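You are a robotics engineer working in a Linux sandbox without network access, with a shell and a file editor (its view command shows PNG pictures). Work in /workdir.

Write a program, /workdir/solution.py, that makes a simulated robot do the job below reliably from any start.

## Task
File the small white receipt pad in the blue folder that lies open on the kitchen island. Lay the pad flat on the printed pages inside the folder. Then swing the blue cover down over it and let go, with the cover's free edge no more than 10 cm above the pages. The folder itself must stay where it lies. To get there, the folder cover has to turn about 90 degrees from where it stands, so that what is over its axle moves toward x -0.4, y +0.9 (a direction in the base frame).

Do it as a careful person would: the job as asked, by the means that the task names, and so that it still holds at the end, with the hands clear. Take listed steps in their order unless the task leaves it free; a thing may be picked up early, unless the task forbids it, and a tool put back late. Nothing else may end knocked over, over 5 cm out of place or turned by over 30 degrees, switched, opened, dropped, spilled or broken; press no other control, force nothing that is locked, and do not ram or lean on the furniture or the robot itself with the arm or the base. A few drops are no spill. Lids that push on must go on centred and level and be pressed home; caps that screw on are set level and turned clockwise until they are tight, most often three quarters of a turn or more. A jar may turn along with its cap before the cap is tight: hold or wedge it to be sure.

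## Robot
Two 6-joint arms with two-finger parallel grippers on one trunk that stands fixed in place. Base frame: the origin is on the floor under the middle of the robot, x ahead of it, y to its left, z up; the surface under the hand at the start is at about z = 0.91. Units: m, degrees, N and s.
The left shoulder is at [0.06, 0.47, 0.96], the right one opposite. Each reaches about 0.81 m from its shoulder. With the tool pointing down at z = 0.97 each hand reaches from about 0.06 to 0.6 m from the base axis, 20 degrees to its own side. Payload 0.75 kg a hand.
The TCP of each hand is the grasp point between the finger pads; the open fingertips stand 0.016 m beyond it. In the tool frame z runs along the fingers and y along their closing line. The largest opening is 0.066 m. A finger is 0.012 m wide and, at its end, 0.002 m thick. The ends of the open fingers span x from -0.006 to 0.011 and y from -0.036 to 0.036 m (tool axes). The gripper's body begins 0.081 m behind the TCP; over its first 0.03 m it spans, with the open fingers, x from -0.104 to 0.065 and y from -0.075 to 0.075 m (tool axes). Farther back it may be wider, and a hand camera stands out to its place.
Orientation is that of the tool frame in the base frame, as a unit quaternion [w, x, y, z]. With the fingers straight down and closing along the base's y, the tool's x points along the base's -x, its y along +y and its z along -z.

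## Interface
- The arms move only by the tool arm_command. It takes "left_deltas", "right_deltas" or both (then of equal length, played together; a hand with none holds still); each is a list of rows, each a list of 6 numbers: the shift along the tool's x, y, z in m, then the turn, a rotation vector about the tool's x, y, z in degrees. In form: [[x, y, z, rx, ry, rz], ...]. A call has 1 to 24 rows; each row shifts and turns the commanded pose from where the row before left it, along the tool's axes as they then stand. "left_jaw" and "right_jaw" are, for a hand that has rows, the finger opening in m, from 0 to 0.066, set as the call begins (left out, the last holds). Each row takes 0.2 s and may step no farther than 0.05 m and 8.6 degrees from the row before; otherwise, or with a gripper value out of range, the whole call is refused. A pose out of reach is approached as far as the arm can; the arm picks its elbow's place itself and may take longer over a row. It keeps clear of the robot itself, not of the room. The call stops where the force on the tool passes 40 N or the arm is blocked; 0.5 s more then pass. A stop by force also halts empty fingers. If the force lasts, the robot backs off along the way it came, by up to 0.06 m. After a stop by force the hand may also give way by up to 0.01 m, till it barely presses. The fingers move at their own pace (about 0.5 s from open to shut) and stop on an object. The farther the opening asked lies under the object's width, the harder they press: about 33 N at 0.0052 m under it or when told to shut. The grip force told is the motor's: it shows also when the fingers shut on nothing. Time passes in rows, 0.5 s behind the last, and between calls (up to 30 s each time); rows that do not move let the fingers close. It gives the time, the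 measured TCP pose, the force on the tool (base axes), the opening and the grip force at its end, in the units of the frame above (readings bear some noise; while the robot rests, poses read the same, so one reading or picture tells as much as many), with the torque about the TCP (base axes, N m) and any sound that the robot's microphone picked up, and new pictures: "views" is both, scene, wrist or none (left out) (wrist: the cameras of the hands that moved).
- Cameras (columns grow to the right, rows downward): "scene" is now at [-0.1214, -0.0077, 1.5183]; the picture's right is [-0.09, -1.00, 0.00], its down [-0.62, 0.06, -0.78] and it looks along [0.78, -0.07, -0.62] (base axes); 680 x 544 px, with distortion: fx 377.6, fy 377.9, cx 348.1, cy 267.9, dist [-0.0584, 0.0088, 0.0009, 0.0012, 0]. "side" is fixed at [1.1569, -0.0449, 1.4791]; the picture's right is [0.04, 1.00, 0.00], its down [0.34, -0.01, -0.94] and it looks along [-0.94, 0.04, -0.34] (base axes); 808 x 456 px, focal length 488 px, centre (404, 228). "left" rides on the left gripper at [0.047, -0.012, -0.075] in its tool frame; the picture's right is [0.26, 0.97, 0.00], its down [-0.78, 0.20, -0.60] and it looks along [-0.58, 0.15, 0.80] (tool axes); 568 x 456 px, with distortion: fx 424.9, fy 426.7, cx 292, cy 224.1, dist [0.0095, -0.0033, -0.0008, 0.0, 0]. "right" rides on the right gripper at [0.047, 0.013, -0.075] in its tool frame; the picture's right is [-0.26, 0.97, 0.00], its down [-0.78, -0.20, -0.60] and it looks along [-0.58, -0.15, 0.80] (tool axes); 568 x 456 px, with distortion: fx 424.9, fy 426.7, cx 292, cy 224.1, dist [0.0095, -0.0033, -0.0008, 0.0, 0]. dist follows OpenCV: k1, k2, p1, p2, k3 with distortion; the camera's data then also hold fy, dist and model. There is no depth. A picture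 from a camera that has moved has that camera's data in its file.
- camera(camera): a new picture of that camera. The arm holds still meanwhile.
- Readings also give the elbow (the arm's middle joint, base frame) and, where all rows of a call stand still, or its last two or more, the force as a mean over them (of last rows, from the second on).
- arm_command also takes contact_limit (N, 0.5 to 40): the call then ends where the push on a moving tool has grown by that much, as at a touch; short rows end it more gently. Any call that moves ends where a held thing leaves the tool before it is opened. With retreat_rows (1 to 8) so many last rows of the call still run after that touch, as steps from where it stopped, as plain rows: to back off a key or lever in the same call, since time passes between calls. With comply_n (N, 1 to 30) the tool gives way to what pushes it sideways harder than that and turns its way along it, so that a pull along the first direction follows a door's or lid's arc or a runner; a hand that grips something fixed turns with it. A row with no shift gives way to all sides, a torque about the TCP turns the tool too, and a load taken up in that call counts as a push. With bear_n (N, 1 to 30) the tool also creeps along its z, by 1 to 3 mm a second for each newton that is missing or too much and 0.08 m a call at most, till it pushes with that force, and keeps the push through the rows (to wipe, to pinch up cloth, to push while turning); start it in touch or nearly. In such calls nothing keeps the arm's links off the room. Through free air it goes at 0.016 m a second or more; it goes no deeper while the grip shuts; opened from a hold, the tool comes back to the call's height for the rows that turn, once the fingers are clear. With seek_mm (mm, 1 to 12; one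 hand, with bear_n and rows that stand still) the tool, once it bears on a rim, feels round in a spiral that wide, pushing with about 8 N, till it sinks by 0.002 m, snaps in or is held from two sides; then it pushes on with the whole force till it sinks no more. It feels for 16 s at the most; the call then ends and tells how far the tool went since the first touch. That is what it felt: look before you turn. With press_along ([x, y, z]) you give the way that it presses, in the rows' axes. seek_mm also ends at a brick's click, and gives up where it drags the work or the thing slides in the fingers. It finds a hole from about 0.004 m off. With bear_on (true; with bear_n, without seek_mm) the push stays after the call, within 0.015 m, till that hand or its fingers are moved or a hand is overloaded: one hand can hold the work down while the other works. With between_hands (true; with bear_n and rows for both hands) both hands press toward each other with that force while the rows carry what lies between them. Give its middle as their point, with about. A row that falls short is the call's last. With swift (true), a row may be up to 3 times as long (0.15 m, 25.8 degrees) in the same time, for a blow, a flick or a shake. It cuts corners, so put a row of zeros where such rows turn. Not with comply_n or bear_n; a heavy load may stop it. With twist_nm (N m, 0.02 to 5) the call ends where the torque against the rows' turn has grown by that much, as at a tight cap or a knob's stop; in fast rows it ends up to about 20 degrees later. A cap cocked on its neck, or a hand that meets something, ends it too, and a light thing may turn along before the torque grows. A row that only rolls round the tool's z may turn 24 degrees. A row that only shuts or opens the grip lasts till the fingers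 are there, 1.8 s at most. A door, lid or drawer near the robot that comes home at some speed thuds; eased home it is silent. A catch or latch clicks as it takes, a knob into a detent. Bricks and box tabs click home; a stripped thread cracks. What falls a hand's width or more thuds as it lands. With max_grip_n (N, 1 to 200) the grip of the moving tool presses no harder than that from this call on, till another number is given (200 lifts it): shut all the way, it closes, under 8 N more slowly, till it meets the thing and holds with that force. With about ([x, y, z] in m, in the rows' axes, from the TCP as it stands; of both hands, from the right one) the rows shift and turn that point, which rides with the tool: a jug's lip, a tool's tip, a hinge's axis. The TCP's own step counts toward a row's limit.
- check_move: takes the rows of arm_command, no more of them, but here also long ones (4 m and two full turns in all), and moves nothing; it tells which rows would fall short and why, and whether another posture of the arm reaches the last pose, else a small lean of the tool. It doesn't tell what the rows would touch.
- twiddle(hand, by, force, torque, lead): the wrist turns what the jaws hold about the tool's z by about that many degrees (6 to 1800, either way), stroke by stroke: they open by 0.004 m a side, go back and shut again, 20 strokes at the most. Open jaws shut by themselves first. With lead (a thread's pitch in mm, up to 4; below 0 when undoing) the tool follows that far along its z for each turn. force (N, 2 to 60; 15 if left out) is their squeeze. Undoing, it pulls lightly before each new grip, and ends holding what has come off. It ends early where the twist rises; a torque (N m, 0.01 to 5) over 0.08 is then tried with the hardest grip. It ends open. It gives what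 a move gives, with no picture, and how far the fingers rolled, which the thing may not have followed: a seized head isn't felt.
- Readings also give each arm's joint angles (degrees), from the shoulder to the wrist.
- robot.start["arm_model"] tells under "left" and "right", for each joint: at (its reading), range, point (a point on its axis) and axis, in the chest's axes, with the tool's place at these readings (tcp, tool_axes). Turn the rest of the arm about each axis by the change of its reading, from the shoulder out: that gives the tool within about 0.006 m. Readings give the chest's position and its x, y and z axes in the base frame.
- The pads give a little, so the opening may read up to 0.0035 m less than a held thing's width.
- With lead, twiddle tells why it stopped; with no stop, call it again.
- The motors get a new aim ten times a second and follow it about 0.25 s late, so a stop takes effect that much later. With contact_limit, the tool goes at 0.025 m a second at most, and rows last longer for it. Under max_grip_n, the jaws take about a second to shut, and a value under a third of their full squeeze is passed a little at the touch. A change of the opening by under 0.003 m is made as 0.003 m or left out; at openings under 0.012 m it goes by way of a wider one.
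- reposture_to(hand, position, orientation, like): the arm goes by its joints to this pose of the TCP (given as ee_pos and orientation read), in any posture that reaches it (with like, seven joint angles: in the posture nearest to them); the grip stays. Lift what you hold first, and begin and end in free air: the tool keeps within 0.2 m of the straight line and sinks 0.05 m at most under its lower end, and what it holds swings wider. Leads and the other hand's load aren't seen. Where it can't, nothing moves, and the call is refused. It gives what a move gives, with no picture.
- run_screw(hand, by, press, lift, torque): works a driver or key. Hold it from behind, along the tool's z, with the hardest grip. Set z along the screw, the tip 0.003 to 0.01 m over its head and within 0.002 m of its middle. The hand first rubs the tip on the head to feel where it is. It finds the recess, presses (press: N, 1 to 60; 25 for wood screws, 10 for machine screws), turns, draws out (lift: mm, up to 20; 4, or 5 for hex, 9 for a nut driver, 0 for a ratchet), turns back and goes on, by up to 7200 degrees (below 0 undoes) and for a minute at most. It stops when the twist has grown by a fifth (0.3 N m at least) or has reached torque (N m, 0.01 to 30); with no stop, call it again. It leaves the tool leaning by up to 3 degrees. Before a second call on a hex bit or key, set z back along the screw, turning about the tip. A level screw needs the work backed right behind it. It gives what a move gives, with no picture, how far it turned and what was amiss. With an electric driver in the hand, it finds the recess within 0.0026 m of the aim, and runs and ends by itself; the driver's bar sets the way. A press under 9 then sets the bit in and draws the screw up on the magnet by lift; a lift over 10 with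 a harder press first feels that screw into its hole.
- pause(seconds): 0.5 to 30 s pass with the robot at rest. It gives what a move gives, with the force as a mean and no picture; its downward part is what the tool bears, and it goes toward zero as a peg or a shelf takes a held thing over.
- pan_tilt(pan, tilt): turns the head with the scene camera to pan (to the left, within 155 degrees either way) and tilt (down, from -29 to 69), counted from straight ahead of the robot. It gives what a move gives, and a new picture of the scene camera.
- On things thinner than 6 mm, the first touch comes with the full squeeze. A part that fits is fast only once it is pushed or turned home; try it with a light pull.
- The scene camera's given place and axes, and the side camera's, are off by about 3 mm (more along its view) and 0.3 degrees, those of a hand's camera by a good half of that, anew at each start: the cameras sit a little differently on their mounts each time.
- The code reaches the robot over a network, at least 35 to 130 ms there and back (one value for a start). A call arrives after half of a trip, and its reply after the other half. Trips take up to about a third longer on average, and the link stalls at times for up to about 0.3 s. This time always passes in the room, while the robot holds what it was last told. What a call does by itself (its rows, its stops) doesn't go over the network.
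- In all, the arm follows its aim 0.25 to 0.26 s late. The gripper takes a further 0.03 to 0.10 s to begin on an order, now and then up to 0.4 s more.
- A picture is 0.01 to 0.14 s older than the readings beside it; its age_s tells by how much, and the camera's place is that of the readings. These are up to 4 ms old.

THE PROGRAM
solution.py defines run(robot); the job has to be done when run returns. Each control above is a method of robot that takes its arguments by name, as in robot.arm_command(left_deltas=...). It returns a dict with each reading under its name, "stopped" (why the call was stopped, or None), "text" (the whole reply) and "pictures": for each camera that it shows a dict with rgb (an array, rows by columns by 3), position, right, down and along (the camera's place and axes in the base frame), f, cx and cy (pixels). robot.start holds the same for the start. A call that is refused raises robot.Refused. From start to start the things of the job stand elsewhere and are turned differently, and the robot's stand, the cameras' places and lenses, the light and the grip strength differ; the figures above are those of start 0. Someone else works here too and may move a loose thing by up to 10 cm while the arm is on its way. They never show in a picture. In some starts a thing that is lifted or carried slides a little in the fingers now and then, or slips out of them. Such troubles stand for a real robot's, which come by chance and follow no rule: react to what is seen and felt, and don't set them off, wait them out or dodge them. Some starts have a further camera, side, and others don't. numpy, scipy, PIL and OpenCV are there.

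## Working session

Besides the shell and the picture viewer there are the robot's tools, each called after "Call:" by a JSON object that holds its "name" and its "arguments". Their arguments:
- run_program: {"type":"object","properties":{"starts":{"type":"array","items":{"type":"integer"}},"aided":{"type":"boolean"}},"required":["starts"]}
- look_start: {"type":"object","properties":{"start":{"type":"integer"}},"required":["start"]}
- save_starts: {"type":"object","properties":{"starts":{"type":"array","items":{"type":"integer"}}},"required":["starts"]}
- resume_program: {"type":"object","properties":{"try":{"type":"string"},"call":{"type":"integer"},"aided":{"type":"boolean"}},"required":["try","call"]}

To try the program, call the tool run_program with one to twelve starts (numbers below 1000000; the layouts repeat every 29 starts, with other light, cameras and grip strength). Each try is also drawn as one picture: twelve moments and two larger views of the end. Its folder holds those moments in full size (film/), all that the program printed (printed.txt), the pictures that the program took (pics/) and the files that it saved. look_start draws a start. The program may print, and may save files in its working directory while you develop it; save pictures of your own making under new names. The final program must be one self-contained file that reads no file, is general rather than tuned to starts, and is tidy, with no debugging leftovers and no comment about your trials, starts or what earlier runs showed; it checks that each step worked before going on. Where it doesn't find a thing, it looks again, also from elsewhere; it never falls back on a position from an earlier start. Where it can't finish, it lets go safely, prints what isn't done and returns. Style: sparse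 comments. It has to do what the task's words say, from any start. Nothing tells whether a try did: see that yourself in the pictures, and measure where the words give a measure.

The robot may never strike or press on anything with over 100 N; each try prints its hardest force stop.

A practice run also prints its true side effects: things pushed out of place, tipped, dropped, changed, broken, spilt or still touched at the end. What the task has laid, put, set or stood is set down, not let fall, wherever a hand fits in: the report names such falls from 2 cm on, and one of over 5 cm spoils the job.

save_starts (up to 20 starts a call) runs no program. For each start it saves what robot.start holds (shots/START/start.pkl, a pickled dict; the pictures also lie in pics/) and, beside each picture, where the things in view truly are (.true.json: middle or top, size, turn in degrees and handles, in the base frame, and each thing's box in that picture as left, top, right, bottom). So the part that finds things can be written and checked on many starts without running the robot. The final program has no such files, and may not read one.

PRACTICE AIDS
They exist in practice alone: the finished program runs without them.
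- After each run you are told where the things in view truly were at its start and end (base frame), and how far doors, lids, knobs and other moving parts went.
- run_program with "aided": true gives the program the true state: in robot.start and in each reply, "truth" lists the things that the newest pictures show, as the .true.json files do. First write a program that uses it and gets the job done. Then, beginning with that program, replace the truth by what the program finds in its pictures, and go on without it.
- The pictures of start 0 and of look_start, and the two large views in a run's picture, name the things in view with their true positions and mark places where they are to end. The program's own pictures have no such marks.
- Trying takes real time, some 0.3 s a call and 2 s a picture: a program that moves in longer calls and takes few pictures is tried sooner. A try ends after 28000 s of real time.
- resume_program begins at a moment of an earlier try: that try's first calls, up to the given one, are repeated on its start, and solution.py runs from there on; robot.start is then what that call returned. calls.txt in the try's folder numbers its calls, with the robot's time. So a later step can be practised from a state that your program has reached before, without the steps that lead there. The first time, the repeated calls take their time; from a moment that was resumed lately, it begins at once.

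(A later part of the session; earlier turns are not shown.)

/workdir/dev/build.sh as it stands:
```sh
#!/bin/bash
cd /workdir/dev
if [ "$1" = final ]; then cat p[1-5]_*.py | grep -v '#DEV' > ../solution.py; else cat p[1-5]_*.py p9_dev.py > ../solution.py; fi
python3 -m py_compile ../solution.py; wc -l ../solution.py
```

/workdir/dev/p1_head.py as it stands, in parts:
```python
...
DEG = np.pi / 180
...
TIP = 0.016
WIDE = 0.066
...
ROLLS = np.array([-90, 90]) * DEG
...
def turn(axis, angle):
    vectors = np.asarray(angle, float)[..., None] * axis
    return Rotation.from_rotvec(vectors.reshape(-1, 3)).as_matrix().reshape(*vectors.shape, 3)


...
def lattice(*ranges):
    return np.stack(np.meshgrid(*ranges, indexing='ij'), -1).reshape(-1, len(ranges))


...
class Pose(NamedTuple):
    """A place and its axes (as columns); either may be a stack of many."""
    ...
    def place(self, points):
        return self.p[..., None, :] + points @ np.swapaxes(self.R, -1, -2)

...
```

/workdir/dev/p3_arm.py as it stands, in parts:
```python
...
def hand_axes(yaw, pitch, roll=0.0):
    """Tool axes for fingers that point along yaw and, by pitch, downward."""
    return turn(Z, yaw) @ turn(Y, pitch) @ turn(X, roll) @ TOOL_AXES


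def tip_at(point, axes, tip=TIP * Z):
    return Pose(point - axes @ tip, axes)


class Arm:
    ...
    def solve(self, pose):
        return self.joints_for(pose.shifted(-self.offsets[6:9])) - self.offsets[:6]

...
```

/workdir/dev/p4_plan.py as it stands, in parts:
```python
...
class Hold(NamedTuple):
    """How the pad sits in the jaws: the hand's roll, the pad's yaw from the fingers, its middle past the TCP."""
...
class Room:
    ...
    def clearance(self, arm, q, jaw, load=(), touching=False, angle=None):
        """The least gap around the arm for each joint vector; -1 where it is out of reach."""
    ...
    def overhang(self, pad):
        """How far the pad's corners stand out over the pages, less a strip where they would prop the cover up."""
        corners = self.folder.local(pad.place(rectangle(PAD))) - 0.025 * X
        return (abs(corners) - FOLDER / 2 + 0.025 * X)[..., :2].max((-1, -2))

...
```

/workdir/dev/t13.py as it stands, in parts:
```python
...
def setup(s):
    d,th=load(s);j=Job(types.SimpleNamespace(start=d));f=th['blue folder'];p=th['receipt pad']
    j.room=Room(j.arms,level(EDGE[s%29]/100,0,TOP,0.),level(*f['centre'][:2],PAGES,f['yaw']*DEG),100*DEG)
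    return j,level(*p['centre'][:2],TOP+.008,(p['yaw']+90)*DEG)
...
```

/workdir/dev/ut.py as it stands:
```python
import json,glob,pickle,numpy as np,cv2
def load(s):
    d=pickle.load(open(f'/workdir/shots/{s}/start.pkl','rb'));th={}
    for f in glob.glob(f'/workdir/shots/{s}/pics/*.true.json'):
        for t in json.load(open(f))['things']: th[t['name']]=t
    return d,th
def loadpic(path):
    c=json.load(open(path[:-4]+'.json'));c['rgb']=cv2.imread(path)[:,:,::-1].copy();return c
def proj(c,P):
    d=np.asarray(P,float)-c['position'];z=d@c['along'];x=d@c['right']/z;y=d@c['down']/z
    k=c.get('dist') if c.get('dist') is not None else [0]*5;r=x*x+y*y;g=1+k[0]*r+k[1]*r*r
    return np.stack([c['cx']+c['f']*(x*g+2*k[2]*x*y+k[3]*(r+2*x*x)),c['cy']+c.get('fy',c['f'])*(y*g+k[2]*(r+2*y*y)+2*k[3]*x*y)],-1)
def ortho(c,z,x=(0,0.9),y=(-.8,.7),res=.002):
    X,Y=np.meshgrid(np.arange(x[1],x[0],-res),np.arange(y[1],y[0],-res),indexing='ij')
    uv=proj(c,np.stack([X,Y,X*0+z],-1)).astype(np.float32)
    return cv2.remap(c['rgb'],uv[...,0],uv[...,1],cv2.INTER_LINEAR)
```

```bash
cd /workdir/dev; cat > t16.py <<'E'
from t13 import *
for s in range(29):
    j,pad=setup(s);room=j.room;arm=j.right;o=[]
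    for pitch in (52,60,68,76):
        best=(9,)
        for roll in ROLLS:
            h=Hold(roll,pad.yaw,.04);off=np.arange(-.12,.121,.015)
            u,v,yaw=lattice(off,off,np.arange(-30,131,10)*DEG).T;m=room.folder.place(np.c_[u,v,0*u]);a=turn(Z,yaw)@X
            g=np.min([room.clearance(arm,arm.solve(tip_at(m-a*(h.near+b)+.012*Z,hand_axes(yaw,p*DEG+0*yaw,roll),TIP*Z-np.sign(roll)*WIDE/2*Y)),WIDE,touching=True) for b,p in((-.025,33),(-.012,pitch),(.01,pitch))],0)
            ov=np.where(g>.012,room.overhang(Pose(m,turn(Z,yaw+h.skew))),9)
            best=min(best,(ov.min(),))
        o.append('%d'%(best[0]*1000))
    print(s,*o,end=' | ')
E
python3 t16.py
```

```text
0 -48 -48 -48 -48 | 1 -40 -25 -6 13 | 2 -47 -47 -47 -32 | 3 -59 -59 -53 -49 | 4 -47 -34 -11 12 | 5 -57 -57 -57 -57 | 6 -57 -57 -57 -28 | 7 44 74 92 9000 | 8 -57 -57 -42 -16 | 9 -57 -51 -51 -47 | 10 -45 -20 -2 27 | 11 -55 -55 -47 -32 | 12 -40 -10 17 49 | 13 -58 -58 -58 -47 | 14 -7 18 40 58 | 15 -59 -59 -59 -59 | 16 -43 -28 -8 12 | 17 -58 -58 -58 -58 | 18 -59 -52 -43 -23 | 19 -39 -19 5 25 | 20 -53 -53 -41 -22 | 21 -60 -60 -60 -60 | 22 -49 -49 -29 -14 | 23 27 53 80 9000 | 24 -34 -6 15 39 | 25 -59 -59 -59 -52 | 26 -48 -48 -41 -18 | 27 -41 -26 -3 26 | 28 -48 -48 -48 -48 | 
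```

```bash
cd /workdir/dev && ./build.sh && wc -l p*.py && cat p1_head.py p3_arm.py
```

```text
1212 ../solution.py
  123 p1_head.py
  266 p2_vision.py
  204 p3_arm.py
  238 p4_plan.py
  357 p5_job.py
   24 p9_dev.py
 1212 total
"""File the receipt pad in the open folder, then swing the cover down.

The pad is wider than the jaws, so it is slid part way over the island's edge
and taken by its faces. All places are in the frame that the scene camera
sees; each arm learns its own offsets from that frame with its hand camera.
Angles are in radians.
"""
from contextlib import suppress
from functools import cached_property
from itertools import product
from typing import NamedTuple

import cv2
import numpy as np
from scipy.ndimage import gaussian_filter1d, map_coordinates
from scipy.optimize import least_squares, minimize
from scipy.signal import find_peaks
from scipy.spatial.transform import Rotation

DEG = np.pi / 180
X, Y, Z = np.eye(3)

TOP = 0.91
PAD = np.array([0.12, 0.09, 0.008])
FOLDER = np.array([0.30, 0.22, 0.026])
COVER = np.array([0.312, 0.23, 0.004])
PAGES = TOP + FOLDER[2]
HINGE = np.array([-0.156, 0.0, 0.002])
PAGE_PICTURE = np.array([[-0.042, -0.003, 0], [0.128, -0.003, 0], [0.128, 0.058, 0], [-0.042, 0.058, 0]])
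COVER_OPEN = 100 * DEG

TIP = 0.016
WIDE = 0.066
GRASP_JAW = 0.056
GRIP_DEPTH = 0.038
BALANCE = 0.015
PAD_SEEN = 0.5
FOLDER_SEEN = 300
COVER_SHUT = 14 * DEG
ROLLS = np.array([-90, 90]) * DEG


class Failure(Exception):
    """A step could not be done."""


# ---------------------------------------------------------------- geometry

def turn(axis, angle):
    vectors = np.asarray(angle, float)[..., None] * axis
    return Rotation.from_rotvec(vectors.reshape(-1, 3)).as_matrix().reshape(*vectors.shape, 3)


def rotvec(matrix):
    return Rotation.from_matrix(matrix).as_rotvec()


def wrap(angle, period=2 * np.pi):
    return (angle + period / 2) % period - period / 2


def norm(vectors):
    return np.linalg.norm(vectors, axis=-1)


def first(items):
    return items[0]


def lattice(*ranges):
    return np.stack(np.meshgrid(*ranges, indexing='ij'), -1).reshape(-1, len(ranges))


def rectangle(size):
    return np.array([[-1, -1, 0], [1, -1, 0], [1, 1, 0], [-1, 1, 0]]) * size / 2


def outline(corners, per_side):
    share = np.arange(per_side)[:, None] / per_side
    return np.concatenate([a + share * (b - a) for a, b in zip(corners, np.roll(corners, -1, 0))])


def box_distance(points, centre, axes, size):
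    beyond = np.abs((points - centre) @ axes) - np.asarray(size) / 2
    return norm(np.maximum(beyond, 0)) + np.minimum(beyond.max(-1), 0)


class Pose(NamedTuple):
    """A place and its axes (as columns); either may be a stack of many."""
    p: np.ndarray
    R: np.ndarray

    def place(self, points):
        return self.p[..., None, :] + points @ np.swapaxes(self.R, -1, -2)

    def local(self, points):
        return (points - self.p) @ self.R

    def shifted(self, by):
        return Pose(self.p + by, self.R)

    def toward(self, other, share):
        return Pose(self.p + np.multiply.outer(share, other.p - self.p),
                    self.R @ turn(rotvec(self.R.T @ other.R), share))

    def at(self, index):
        return Pose(self.p[index], self.R[index])

    @property
    def yaw(self):
        return np.arctan2(self.R[1, 0], self.R[0, 0])


def level(x, y, z, yaw):
    return Pose(np.stack(np.broadcast_arrays(x, y, z), -1), turn(Z, yaw))


def cover_pose(folder, angle):
    """The cover's middle; x runs from the hinge to the free edge, z out of its outer face."""
    axes = folder.R @ turn(Y, -angle)
    return Pose(folder.p + folder.R @ HINGE + axes[..., 0] * COVER[0] / 2, axes)


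# -------------------------------------------------------------------- arms

TOOL_AXES = np.array([[0.0, 0, 1], [0, 1, 0], [-1, 0, 0]])
# Spheres (x, y, z, radius) in the tool frame; the finger's are for shut jaws, tip first.
FINGER = np.array([[0.002, 0.002, 0.010, 0.007], [0, 0.004, -0.008, 0.010], [0, 0.007, -0.030, 0.015],
                   [0.013, 0.011, -0.060, 0.018], [-0.013, 0.011, -0.060, 0.018]])
HAND = np.array([[x, y, -0.096, 0.02] for x in (-0.018, 0.018) for y in (-0.059, -0.03, 0, 0.03, 0.059)]
                + [[-0.05, 0, -0.11, 0.03], [-0.08, 0, -0.105, 0.032], [-0.08, 0, -0.135, 0.03],
                   [0.045, 0, -0.082, 0.028], [0, 0, -0.135, 0.04], [0, 0, -0.17, 0.04], [0, 0, -0.2, 0.04]])
TIP_SPHERES = 4
LEVERS = np.array([0.45, 0.45, 0.4, 0.2, 0.2, 0.06])


def hand_axes(yaw, pitch, roll=0.0):
    """Tool axes for fingers that point along yaw and, by pitch, downward."""
    return turn(Z, yaw) @ turn(Y, pitch) @ turn(X, roll) @ TOOL_AXES


def tip_at(point, axes, tip=TIP * Z):
    return Pose(point - axes @ tip, axes)


class Arm:
    """One arm. Joint vectors hold waist, upper arm's rise, elbow, forearm roll, wrist pitch and spin."""

    def __init__(self, robot, name):
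        self.robot, self.name, self.reply = robot, name, robot.start
        model = robot.start['arm_model'][name]
        points = np.array([*model['point'], model['tcp']]) + robot.start['chest position']
        self.shoulder = points[1]
        self.lengths = norm(np.diff(points[[1, 3, 5, 7]], axis=0))
        self.aim = self.reading()
        self.home = self.goal = self.joints_for(self.aim)
        self.trend = np.zeros(6)
        travel = np.delete(np.array(model['range']) - np.array(model['at'])[:, None], 2, 0) * DEG
        travel[1] = -travel[1, ::-1]
        self.limits = self.home[:, None] + travel + [4 * DEG, -4 * DEG]
        # The wrist stays bent one way, clear of its singular straight posture.
        self.limits[4, 0] = 14 * DEG
        camera = View(robot.start['pictures'][name]).pose
        self.mount = Pose(self.aim.local(camera.p), self.aim.R.T @ camera.R)
        self.jaw = WIDE
        self.offsets = np.zeros(12)
        self.sightings = []

    def reading(self):
        w, x, y, z = self.reply[f'{self.name}_orientation']
        return Pose(np.array(self.reply[f'{self.name}_ee_pos']), Rotation.from_quat([x, y, z, w]).as_matrix())

    @property
    def joints(self):
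        return self.joints_for(self.reading())

    @property
    def pose(self):
        return self.forward(self.joints)

    @property
    def gap(self):
        return self.reply[f'{self.name}_finger_gap']

    def chain(self, q):
        """Elbow, wrist and tool pose as the motors read them."""
        upper = turn(Z, q[..., 0]) @ turn(Y, -q[..., 1])
        fore = upper @ turn(Y, q[..., 2])
        tool = fore @ turn(X, q[..., 3]) @ turn(Y, q[..., 4]) @ turn(X, q[..., 5]) @ TOOL_AXES
        elbow = self.shoulder + upper[..., 0] * self.lengths[0]
        wrist = elbow + fore[..., 0] * self.lengths[1]
        return elbow, wrist, Pose(wrist + tool[..., 2] * self.lengths[2], tool)

    def joints_for(self, read):
        a, b, c = self.lengths
        reach = read.p - read.R[..., 2] * c - self.shoulder
        span = norm(reach)
        waist = np.arctan2(reach[..., 1], reach[..., 0])
        elbow = np.arccos(np.clip((span ** 2 - a * a - b * b) / (2 * a * b), -1, 1))
        rise = np.arcsin(reach[..., 2] / span) + np.arctan2(b * np.sin(elbow), a + b * np.cos(elbow))
        m = np.swapaxes(turn(Z, waist) @ turn(Y, elbow - rise), -1, -2) @ read.R @ TOOL_AXES.T
        return np.stack([waist, rise, elbow, np.arctan2(m[..., 1, 0], -m[..., 2, 0]),
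                         np.arccos(np.clip(m[..., 0, 0], -1, 1)), np.arctan2(m[..., 0, 1], m[..., 0, 2])], -1)

    def forward(self, q):
        return self.chain(q + self.offsets[:6])[2].shifted(self.offsets[6:9])

    def solve(self, pose):
        return self.joints_for(pose.shifted(-self.offsets[6:9])) - self.offsets[:6]

    def allows(self, q):
        return ((q > self.limits[:, 0]) & (q < self.limits[:, 1])).all(-1) & (q[..., 2] > 22 * DEG)

    def camera(self, q):
        tool = self.forward(q)
        return Pose(tool.p + tool.R @ (self.mount.p + self.offsets[9:]), tool.R @ self.mount.R)

    def spheres(self, q, jaw, load=()):
        """Centres and radii: fingertips first, the upper arm's three last."""
        finger = FINGER + [0, jaw / 2, 0, 0]
        local = np.vstack([np.stack([finger, finger * [1, -1, 1, 1]], 1).reshape(-1, 4), HAND, *load])
        elbow, wrist, tool = self.chain(q + self.offsets[:6])
        links = [wrist + share * (elbow - wrist) for share in np.linspace(0.12, 1, 8)]
        links += [elbow + share * (self.shoulder - elbow) for share in (0.1, 0.35, 0.6)]
        centres = np.concatenate([tool.place(local[:, :3]), np.stack(links, -2)], -2)
        return centres + self.offsets[6:9], np.concatenate([local[:, 3], [0.04] * 3, [0.03] * 5, [0.05] * 3])

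    def learn(self, camera):
        """Fit joint, base and camera offsets to all true camera poses so far; old ones count less."""
        self.sightings.append((self.joints, *camera))
        q, places, axes = (np.array(column) for column in zip(*self.sightings))
        weight = np.maximum(0.7 ** np.arange(len(q)), 0.4)[::-1, None]
        spread = np.array([1.2 * DEG] * 3 + [4 * DEG] * 3 + [0.007, 0.007, 0.003] + [0.002] * 3)

        def misfit(offsets):
            self.offsets = offsets
            model = self.camera(q)
            errors = np.hstack([(model.p - places) / 0.0015, rotvec(model.R @ np.swapaxes(axes, 1, 2)) / 0.006])
            return np.concatenate([(weight * errors).ravel(), offsets / spread])

        self.offsets = least_squares(misfit, self.offsets, loss='soft_l1', f_scale=2, x_scale=spread).x

    def send(self, rows, **options):
        self.reply = self.robot.arm_command(**{f'{self.name}_deltas': np.asarray(rows).tolist()}, **options)
        read = self.reading()
        astray = norm(read.p - self.aim.p) > 0.05 or norm(rotvec(read.R.T @ self.aim.R)) > 9 * DEG
        DBG(self, options, astray)  #DEV
        if self.reply['stopped'] or astray:
            self.aim, self.goal, self.trend = read, self.joints, np.zeros(6)
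        return not (self.reply['stopped'] or astray)

    def lead(self, path, pressing):
        """The path with the joints' friction fed forward; the shoulder's grows as it lifts a longer reach."""
        trends = [self.trend]
        for step in np.diff(path, axis=0):
            trends.append(self.trend if pressing else np.clip(trends[-1] + step / (0.15 * DEG), -1, 1))
        self.trend, trends = trends[-1], np.array(trends)
        reach = norm((self.chain(path)[2].p - self.shoulder)[:, :2])
        friction = np.tile([0.12, 0, 0.5, 0, 0, 0], (len(path), 1))
        friction[:, 1] = np.where(trends[:, 1] > 0, 0.1 + 2.8 * reach, np.maximum(0.9 - 1.5 * reach, 0))
        return path + trends * friction * DEG

    def follow(self, path, speed=0.16, pressing=False, **options):
        """Move through these joint vectors, easing in and out. False if the arm was stopped."""
        path = densify(np.vstack([self.goal, path]), 0.2 * DEG)
        self.goal = path[-1]
        path = self.lead(path, pressing)
        poses = self.chain(path)[2]
        cost = np.max([norm(np.diff(poses.p, axis=0)) / (0.2 * speed),
                       norm(rotvec(np.swapaxes(poses.R[:-1], 1, 2) @ poses.R[1:])) / min(7.5 * DEG, 1.5 * speed),
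                       abs(np.diff(path, axis=0)).max(1) / (9 * DEG)], 0)
        clock = np.append(0, np.cumsum(cost + 1e-9))
        count = int(np.ceil(clock[-1])) + 2
        pace = np.minimum(np.minimum(np.arange(1, count + 1), np.arange(count, 0, -1)), 3)
        ticks = np.cumsum(pace) / pace.sum() * clock[-1]
        poses = self.chain(np.column_stack([np.interp(ticks, clock, joint) for joint in path.T]))[2]
        for call in np.array_split(np.arange(count), -(-count // 24)):
            rows = []
            for pose in map(poses.at, call):
                rows.append([*self.aim.local(pose.p), *rotvec(self.aim.R.T @ pose.R) / DEG])
                self.aim = pose
            if not self.send(rows, **options):
                return False
        return True

    def line(self, *poses, **options):
        """Move the tool straight from one pose to the next."""
        stops = [self.forward(self.goal), *poses]
        path = np.vstack([self.solve(a.toward(b, np.linspace(0, 1, 13))) for a, b in zip(stops, stops[1:])])
        if abs(np.diff(path, axis=0)).max() > 60 * DEG:
            raise Failure(f'the {self.name} arm cannot move straight there')
        return self.follow(path, **options)

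    def approach(self, pose, speed, shares=(0.45, 0.8, 1)):
        """Move straight to pose in stages, each making up for the lag of the soft joints."""
        start = self.pose
        for share in shares:
            lag = self.forward(self.goal).p - self.pose.p
            if not self.line(start.toward(pose, share).shifted(lag), speed=speed):
                return False
        return True

    def touch_down(self, depth):
        """Lower the tool in small steps until it no longer follows, and so presses; a long arm is softer."""
        step, held_up = 0.002, 0.0
        enough = 0.0025 * max(1, norm((self.pose.p - self.shoulder)[:2]) / 0.42) ** 2
        for _ in range(round(depth / step)):
            height = self.pose.p[2]
            if not self.line(self.forward(self.goal).shifted(-step * Z), speed=0.02):
                return False
            missing = step - (height - self.pose.p[2])
            held_up = held_up + missing if missing > step / 2 else 0.0
            if held_up > enough:
                return True
        return False

    def set_jaw(self, opening):
        if opening != self.jaw:
            self.jaw = opening
            self.send(np.zeros((3, 6)), **{f'{self.name}_jaw': opening})


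def densify(path, step):
    parts = [np.linspace(a, b, int(abs(b - a).max() / step) + 1, endpoint=False) for a, b in zip(path, path[1:])]
    return np.vstack([*parts, path[-1]])
```

```bash
cd /workdir/dev && cat p4_plan.py
```

```text
# ---------------------------------------------------------------- planning

class Hold(NamedTuple):
    """How the pad sits in the jaws: the hand's roll, the pad's yaw from the fingers, its middle past the TCP."""
    roll: float
    skew: float
    middle: float

    @property
    def near(self):
        """From the pad's middle to where the fingers cross its outline."""
        return 0.5 / max(abs(np.cos(self.skew)) / PAD[0], abs(np.sin(self.skew)) / PAD[1])

    @property
    def far(self):
        """From the pad's middle to its foremost corner."""
        return (abs(np.cos(self.skew)) * PAD[0] + abs(np.sin(self.skew)) * PAD[1]) / 2

    def spheres(self):
        ahead, aside, _ = turn(Z, self.skew) @ outline(rectangle(PAD - 0.012), 4).T
        return np.column_stack([aside * np.sign(self.roll), 0 * aside, ahead + self.middle, 0 * aside + 0.012])


class Room:
    """What the arms must keep clear of, and the choice of poses and ways among it."""

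    def __init__(self, arms, edge, folder, angle):
        self.arms, self.edge, self.folder, self.angle = arms, edge, folder, angle
        self.random = np.random.default_rng(0)

    def boxes(self, angle):
        def behind(depth, height):
            return self.edge.p + self.edge.R @ [depth + 1, 0, height - 1], self.edge.R, [2, 4, 2]
        stand = ([-0.08, 0, 0.435], np.eye(3), [0.54, 1.24, 0.8])
        mast = ([-0.17, 0, 1.2], np.eye(3), [0.14, 0.16, 0.8])
        # The depth of the island is taken as full of things, taller toward the back.
        return [behind(0, 0), behind(0.31, 0.05), behind(0.42, 0.1), behind(0.5, 0.36), stand, mast,
                (*self.folder.shifted(-Z * FOLDER[2] / 2), FOLDER), (*cover_pose(self.folder, angle), COVER)]

    def clearance(self, arm, q, jaw, load=(), touching=False, angle=None):
        """The least gap around the arm for each joint vector; -1 where it is out of reach."""
        gaps, allowed = np.full(len(q), -1.0), arm.allows(q)
        if not allowed.any():
            return gaps
        centres, radii = arm.spheres(q[allowed], jaw, load)
        near = np.min([box_distance(centres, *box) for box in self.boxes(self.angle if angle is None else angle)], 0)
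        for other in self.arms:
            base = box_distance(centres[:, :-3], other.shoulder - 0.05 * Z, np.eye(3), [0.04, 0.04, 0.1]) - 0.05
            near[:, :-3] = np.minimum(near[:, :-3], base)
            if other is not arm:
                elbow, wrist, tool = other.chain(other.joints)
                for point, radius in ((elbow, 0.08), (wrist, 0.08), ((wrist + tool.p) / 2, 0.12)):
                    near = np.minimum(near, norm(centres - point) - radius)
        gaps[allowed] = (near - radii)[:, TIP_SPHERES * touching:].min(1)
        return gaps

    def choose(self, arm, stages, cost, least=0.006, ample=0.03):
        """The best of many candidate motions as (cost, index), or (inf, None).

        A stage is a stack with one pose for each candidate, and its options for clearance.
        """
        alive, cost, last = np.arange(len(cost)), np.array(cost, float), None
        for poses, options in stages:
            q = arm.solve(poses.at(alive))
            gaps = self.clearance(arm, q, **options)
            swing = abs(q - (arm.joints if last is None else last)).max(1)
            slack = np.minimum(q - arm.limits[:, 0], arm.limits[:, 1] - q).min(1)
            strain = np.clip(1 - slack / 0.3, 0, 1) + np.clip(2 - q[:, 2] / (22 * DEG), 0, 1)
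            cost[alive] += 0.15 * swing + (3 * np.clip(1 - gaps / ample, 0, 1) + 0.7 * strain) / len(stages)
            keep = (gaps > least) & ((swing < 60 * DEG) | (last is None))
            alive, last = alive[keep], q[keep]
            if not len(alive):
                return np.inf, None
        best = alive[cost[alive].argmin()]
        return cost[best], best

    def route(self, arm, goal, load=()):
        """A short clear joint path from where the arm is. A load stays over the island where it can."""
        start = np.clip(arm.goal, arm.limits[:, 0] + 1e-3, arm.limits[:, 1] - 1e-3)
        start[2] = max(start[2], 22.1 * DEG)
        ends = np.array([start, goal])
        end_gaps = self.clearance(arm, ends, arm.jaw, load)
        bounds = np.clip([ends.min(0) - 0.9, ends.max(0) + 0.9], *arm.limits.T)

        def is_clear(q):
            eased = end_gaps - 0.004 + 0.03 * norm(q[:, None] - ends)
            ahead = self.edge.local(arm.forward(q).place(0.035 * Z[None]))[:, 0, 0]
            return (self.clearance(arm, q, arm.jaw, load) > np.minimum(margin, eased.min(1))) & (ahead > inward)

        demands = [(0.035, 0.02), (0.025, 0.02)] * len(load) + [(gap, -1) for gap in (0.035, 0.025, 0.015, 0.008)]
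        for margin, inward in demands:
            if is_clear(densify(ends, 2 * DEG)).all():
                return ends
            path = connect(ends, self.random.uniform(*bounds, (700, 6)), is_clear)
            if path is not None:
                return shorten(path, self.random, is_clear)
        raise Failure(f'no clear way for the {arm.name} arm')

    def plan_look(self, arm, target, above=None, heading=None):
        """A tool pose from which the hand camera looks down on target."""
        yaw, pitch, spin, distance = lattice(np.arange(0, 360, 15) * DEG, np.array([52, 65, 78, 89]) * DEG,
                                             np.arange(0, 360, 20) * DEG, [0.22, 0.26, 0.31]).T
        camera = hand_axes(yaw, pitch, spin)
        places = target - camera[..., 2] * distance[:, None]
        poses = tip_at(places, camera @ arm.mount.R.T, arm.mount.p)
        sight = target + np.linspace(0, 1, 12)[:, None, None] * (places - target)
        cost = np.cos(pitch) + 5 * abs(distance - 0.26)
        cost += 20 * (box_distance(sight, *cover_pose(self.folder, self.angle), COVER).min(0) < 0.03)
        if above is not None:
            cost += 60 * abs(above.local(places)[:, 0])
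        if heading is not None:
            cost += poses.R[..., 0] @ heading
        cost, best = self.choose(arm, [(poses, dict(jaw=WIDE))], cost, least=0.025, ample=0.05)
        return cost, None if best is None else poses.at(best)

    def plan_slide(self, arm, points):
        """Tool poses that take the shut fingertips through these points; the first and last hover."""
        yaw, pitch, spin = lattice(np.arange(0, 360, 10) * DEG, np.array([88, 75, 62, 55]) * DEG,
                                   np.arange(0, 360, 30) * DEG).T
        axes = hand_axes(yaw, pitch, spin)
        poses = [tip_at(point, axes) for point in (points[0] + 0.04 * Z, *points, points[-1] + 0.04 * Z)]
        stages = [(pose, dict(jaw=0.0, touching=True)) for pose in poses]
        cost, best = self.choose(arm, stages, 3 * np.cos(pitch))
        return cost, None if best is None else [pose.at(best) for pose in poses]

    def plan_grasp(self, arm, pad, roll):
        """Tool poses above, before and on the overhanging pad, then lifting it."""
        yaw, pitch = lattice(np.array([0, -10, 10, -20, 20]) * DEG, np.array([8, 14, 20]) * DEG).T
        ahead = self.edge.R @ turn(Z, yaw) @ X
        near = np.array([Hold(roll, pad.yaw - self.edge.yaw - one, 0).near for one in yaw])
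        # The lower fingertip stops just short of the island's face.
        middle = TIP + np.maximum((self.edge.local(pad.p)[0] + 0.005) / np.cos(yaw), near - GRIP_DEPTH)
        grip = Pose(pad.p - ahead * middle[:, None] + np.outer(0.04 * pitch - PAD[2] / 2, Z),
                    self.edge.R @ hand_axes(yaw, pitch, roll))
        before = grip.shifted(-0.06 * ahead)
        poses = [before.shifted(0.11 * Z), before, grip, grip.shifted(0.035 * Z + 0.005 * ahead),
                 grip.shifted(0.065 * Z + 0.04 * ahead)]
        stages = [(pose, dict(jaw=GRASP_JAW, touching=True)) for pose in poses]
        cost, best = self.choose(arm, stages, 2 * pitch + abs(yaw))
        return cost, None if best is None else [pose.at(best) for pose in poses]

    def plan_lay(self, arm, hold):
        """Tool poses that rest the pad's far end on the pages and draw the lower finger from under it."""
        offsets = np.arange(-0.075, 0.076, 0.015)
        u, v, yaw, pitch, steeper = lattice(offsets, offsets, np.arange(-30, 131, 10) * DEG,
                                            np.array([28, 33, 40]) * DEG, np.array([6, 13, 20]) * DEG).T
        middle = self.folder.place(np.column_stack([u, v, 0 * u]))
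        ahead = turn(Z, yaw) @ X
        rest = tip_at(middle + ahead * (hold.far + 0.008) + 0.009 * Z, hand_axes(yaw, pitch, hold.roll),
                      (hold.middle + hold.far) * Z)
        low, out = (tip_at(middle - ahead * (hold.near + back) + 0.012 * Z, hand_axes(yaw, slope, hold.roll),
                           TIP * Z - np.sign(hold.roll) * WIDE / 2 * Y)
                    for back, slope in ((-0.012, pitch + steeper), (0.018, pitch + steeper + 11 * DEG)))
        poses = [rest.shifted(0.03 * Z - 0.015 * ahead), rest, low, out, out.shifted(0.05 * Z - 0.025 * ahead)]
        stages = [(poses[0], dict(jaw=PAD[2], load=[hold.spheres()]))]
        stages += [(pose, dict(jaw=WIDE, touching=True)) for pose in poses[1:]]
        overhang = self.overhang(Pose(middle, turn(Z, yaw + hold.skew)))
        cost = 15 * np.hypot(u, v) + 40 * np.maximum(overhang + 0.02, 0) + pitch
        cost += 2.5 * abs(pitch + steeper - 48 * DEG)
        cost, best = self.choose(arm, stages, cost, least=0.008)
        return cost, None if best is None else [pose.at(best) for pose in poses]

    def beside_folder(self, places):
        """Distance from the folder as seen from above."""
        return box_distance(places, *self.folder, FOLDER + Z)

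    def overhang(self, pad):
        """How far the pad's corners stand out over the pages, less a strip where they would prop the cover up."""
        corners = self.folder.local(pad.place(rectangle(PAD))) - 0.025 * X
        return (abs(corners) - FOLDER / 2 + 0.025 * X)[..., :2].max((-1, -2))

    def resting_angle(self, pad):
        """The angle at which the cover meets the pad."""
        return np.arctan2(PAD[2], (self.folder.local(pad.place(rectangle(PAD))) - HINGE)[:, 0].min())

    def plan_shut(self, arm, end):
        """Tool poses in which the shut fingertips push the cover's outer face down to the angle end."""
        angles = np.linspace(self.angle + 11 * DEG, end, 12)
        covers = cover_pose(self.folder, angles)
        options = [dict(jaw=0.0, touching=True, angle=angle) for angle in angles]
        axes = Rotation.random(8000, self.random).as_matrix()
        spots, starts, ends = [], [], []
        for spot in lattice(COVER[0] / 2 - np.array([0.03, 0.08, 0.14]), [-0.09, -0.045, 0, 0.045, 0.09], [0.006]):
            usable = []
            for k in (0, -1):
                facing = axes[axes[..., 2] @ covers.R[k, :, 2] < -0.15]
                q = arm.solve(tip_at(covers.p[k] + covers.R[k] @ spot, facing))
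                picked = np.flatnonzero(arm.allows(q))[:300]
                picked = picked[self.clearance(arm, q[picked], **options[k]) > 0.012]
                usable.append((q[picked], facing[picked]))
            (q_start, start), (q_end, finish) = usable
            pairs = self.random.permutation(np.argwhere(norm(q_start[:, None] - q_end) < 110 * DEG))[:150]
            spots.append(np.tile(spot, (len(pairs), 1)))
            starts.append(start[pairs[:, 0]])
            ends.append(finish[pairs[:, 1]])
        spots, start, finish = np.vstack(spots), np.vstack(starts), np.vstack(ends)
        if not len(spots):
            return np.inf, None
        swing = rotvec(finish @ np.swapaxes(start, 1, 2))
        poses = [tip_at(covers.at(k).place(spots), turn(swing, share) @ start)
                 for k, share in enumerate(np.linspace(0, 1, len(angles)))]
        slant = np.mean([1 + pose.R[..., 2] @ normal for pose, normal in zip(poses, covers.R[..., 2])], 0)
        cost = 8 * (COVER[0] / 2 - spots[:, 0]) + 6 * abs(spots[:, 1]) + slant
        stages = [(poses[0], dict(jaw=0.0)), *zip(poses, options)]
        cost, best = self.choose(arm, stages, cost, least=0.008)
        return cost, None if best is None else [pose.at(best) for pose in poses]


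def connect(ends, samples, is_clear):
    """Grow a tree from each end toward the samples until the trees meet. The path between the ends, or None."""
    trees = [[[end]] for end in ends]
    for count, target in enumerate(samples):
        for tree in trees[::1 if count % 2 else -1]:
            branch = tree[norm(([branch[-1] for branch in tree] - target) * LEVERS).argmin()]
            way = densify([branch[-1], target], 2 * DEG)
            blocked = np.flatnonzero(~is_clear(way))
            if len(blocked) and blocked[0] < 3:
                break
            target = way[2 * blocked[0] // 3] if len(blocked) else target
            tree.append([*branch, target])
        else:
            if not len(blocked):
                return np.array(trees[0][-1] + trees[1][-1][-2::-1])
    return None


def shorten(path, random, is_clear):
    """Straighten random stretches of the path, in all joints or only in some."""
    path = densify(path, 2 * DEG)
    for _ in range(250):
        a, b = np.sort(np.clip(random.integers(-5, len(path) + 5, 2), 0, len(path) - 1))
        straight = random.random(6) < random.choice([0.3, 1])
        stretch = np.where(straight, np.linspace(path[a], path[b], b - a + 1), path[a:b + 1])
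        if is_clear(stretch).all():
            path[a:b + 1] = stretch
    return path
```

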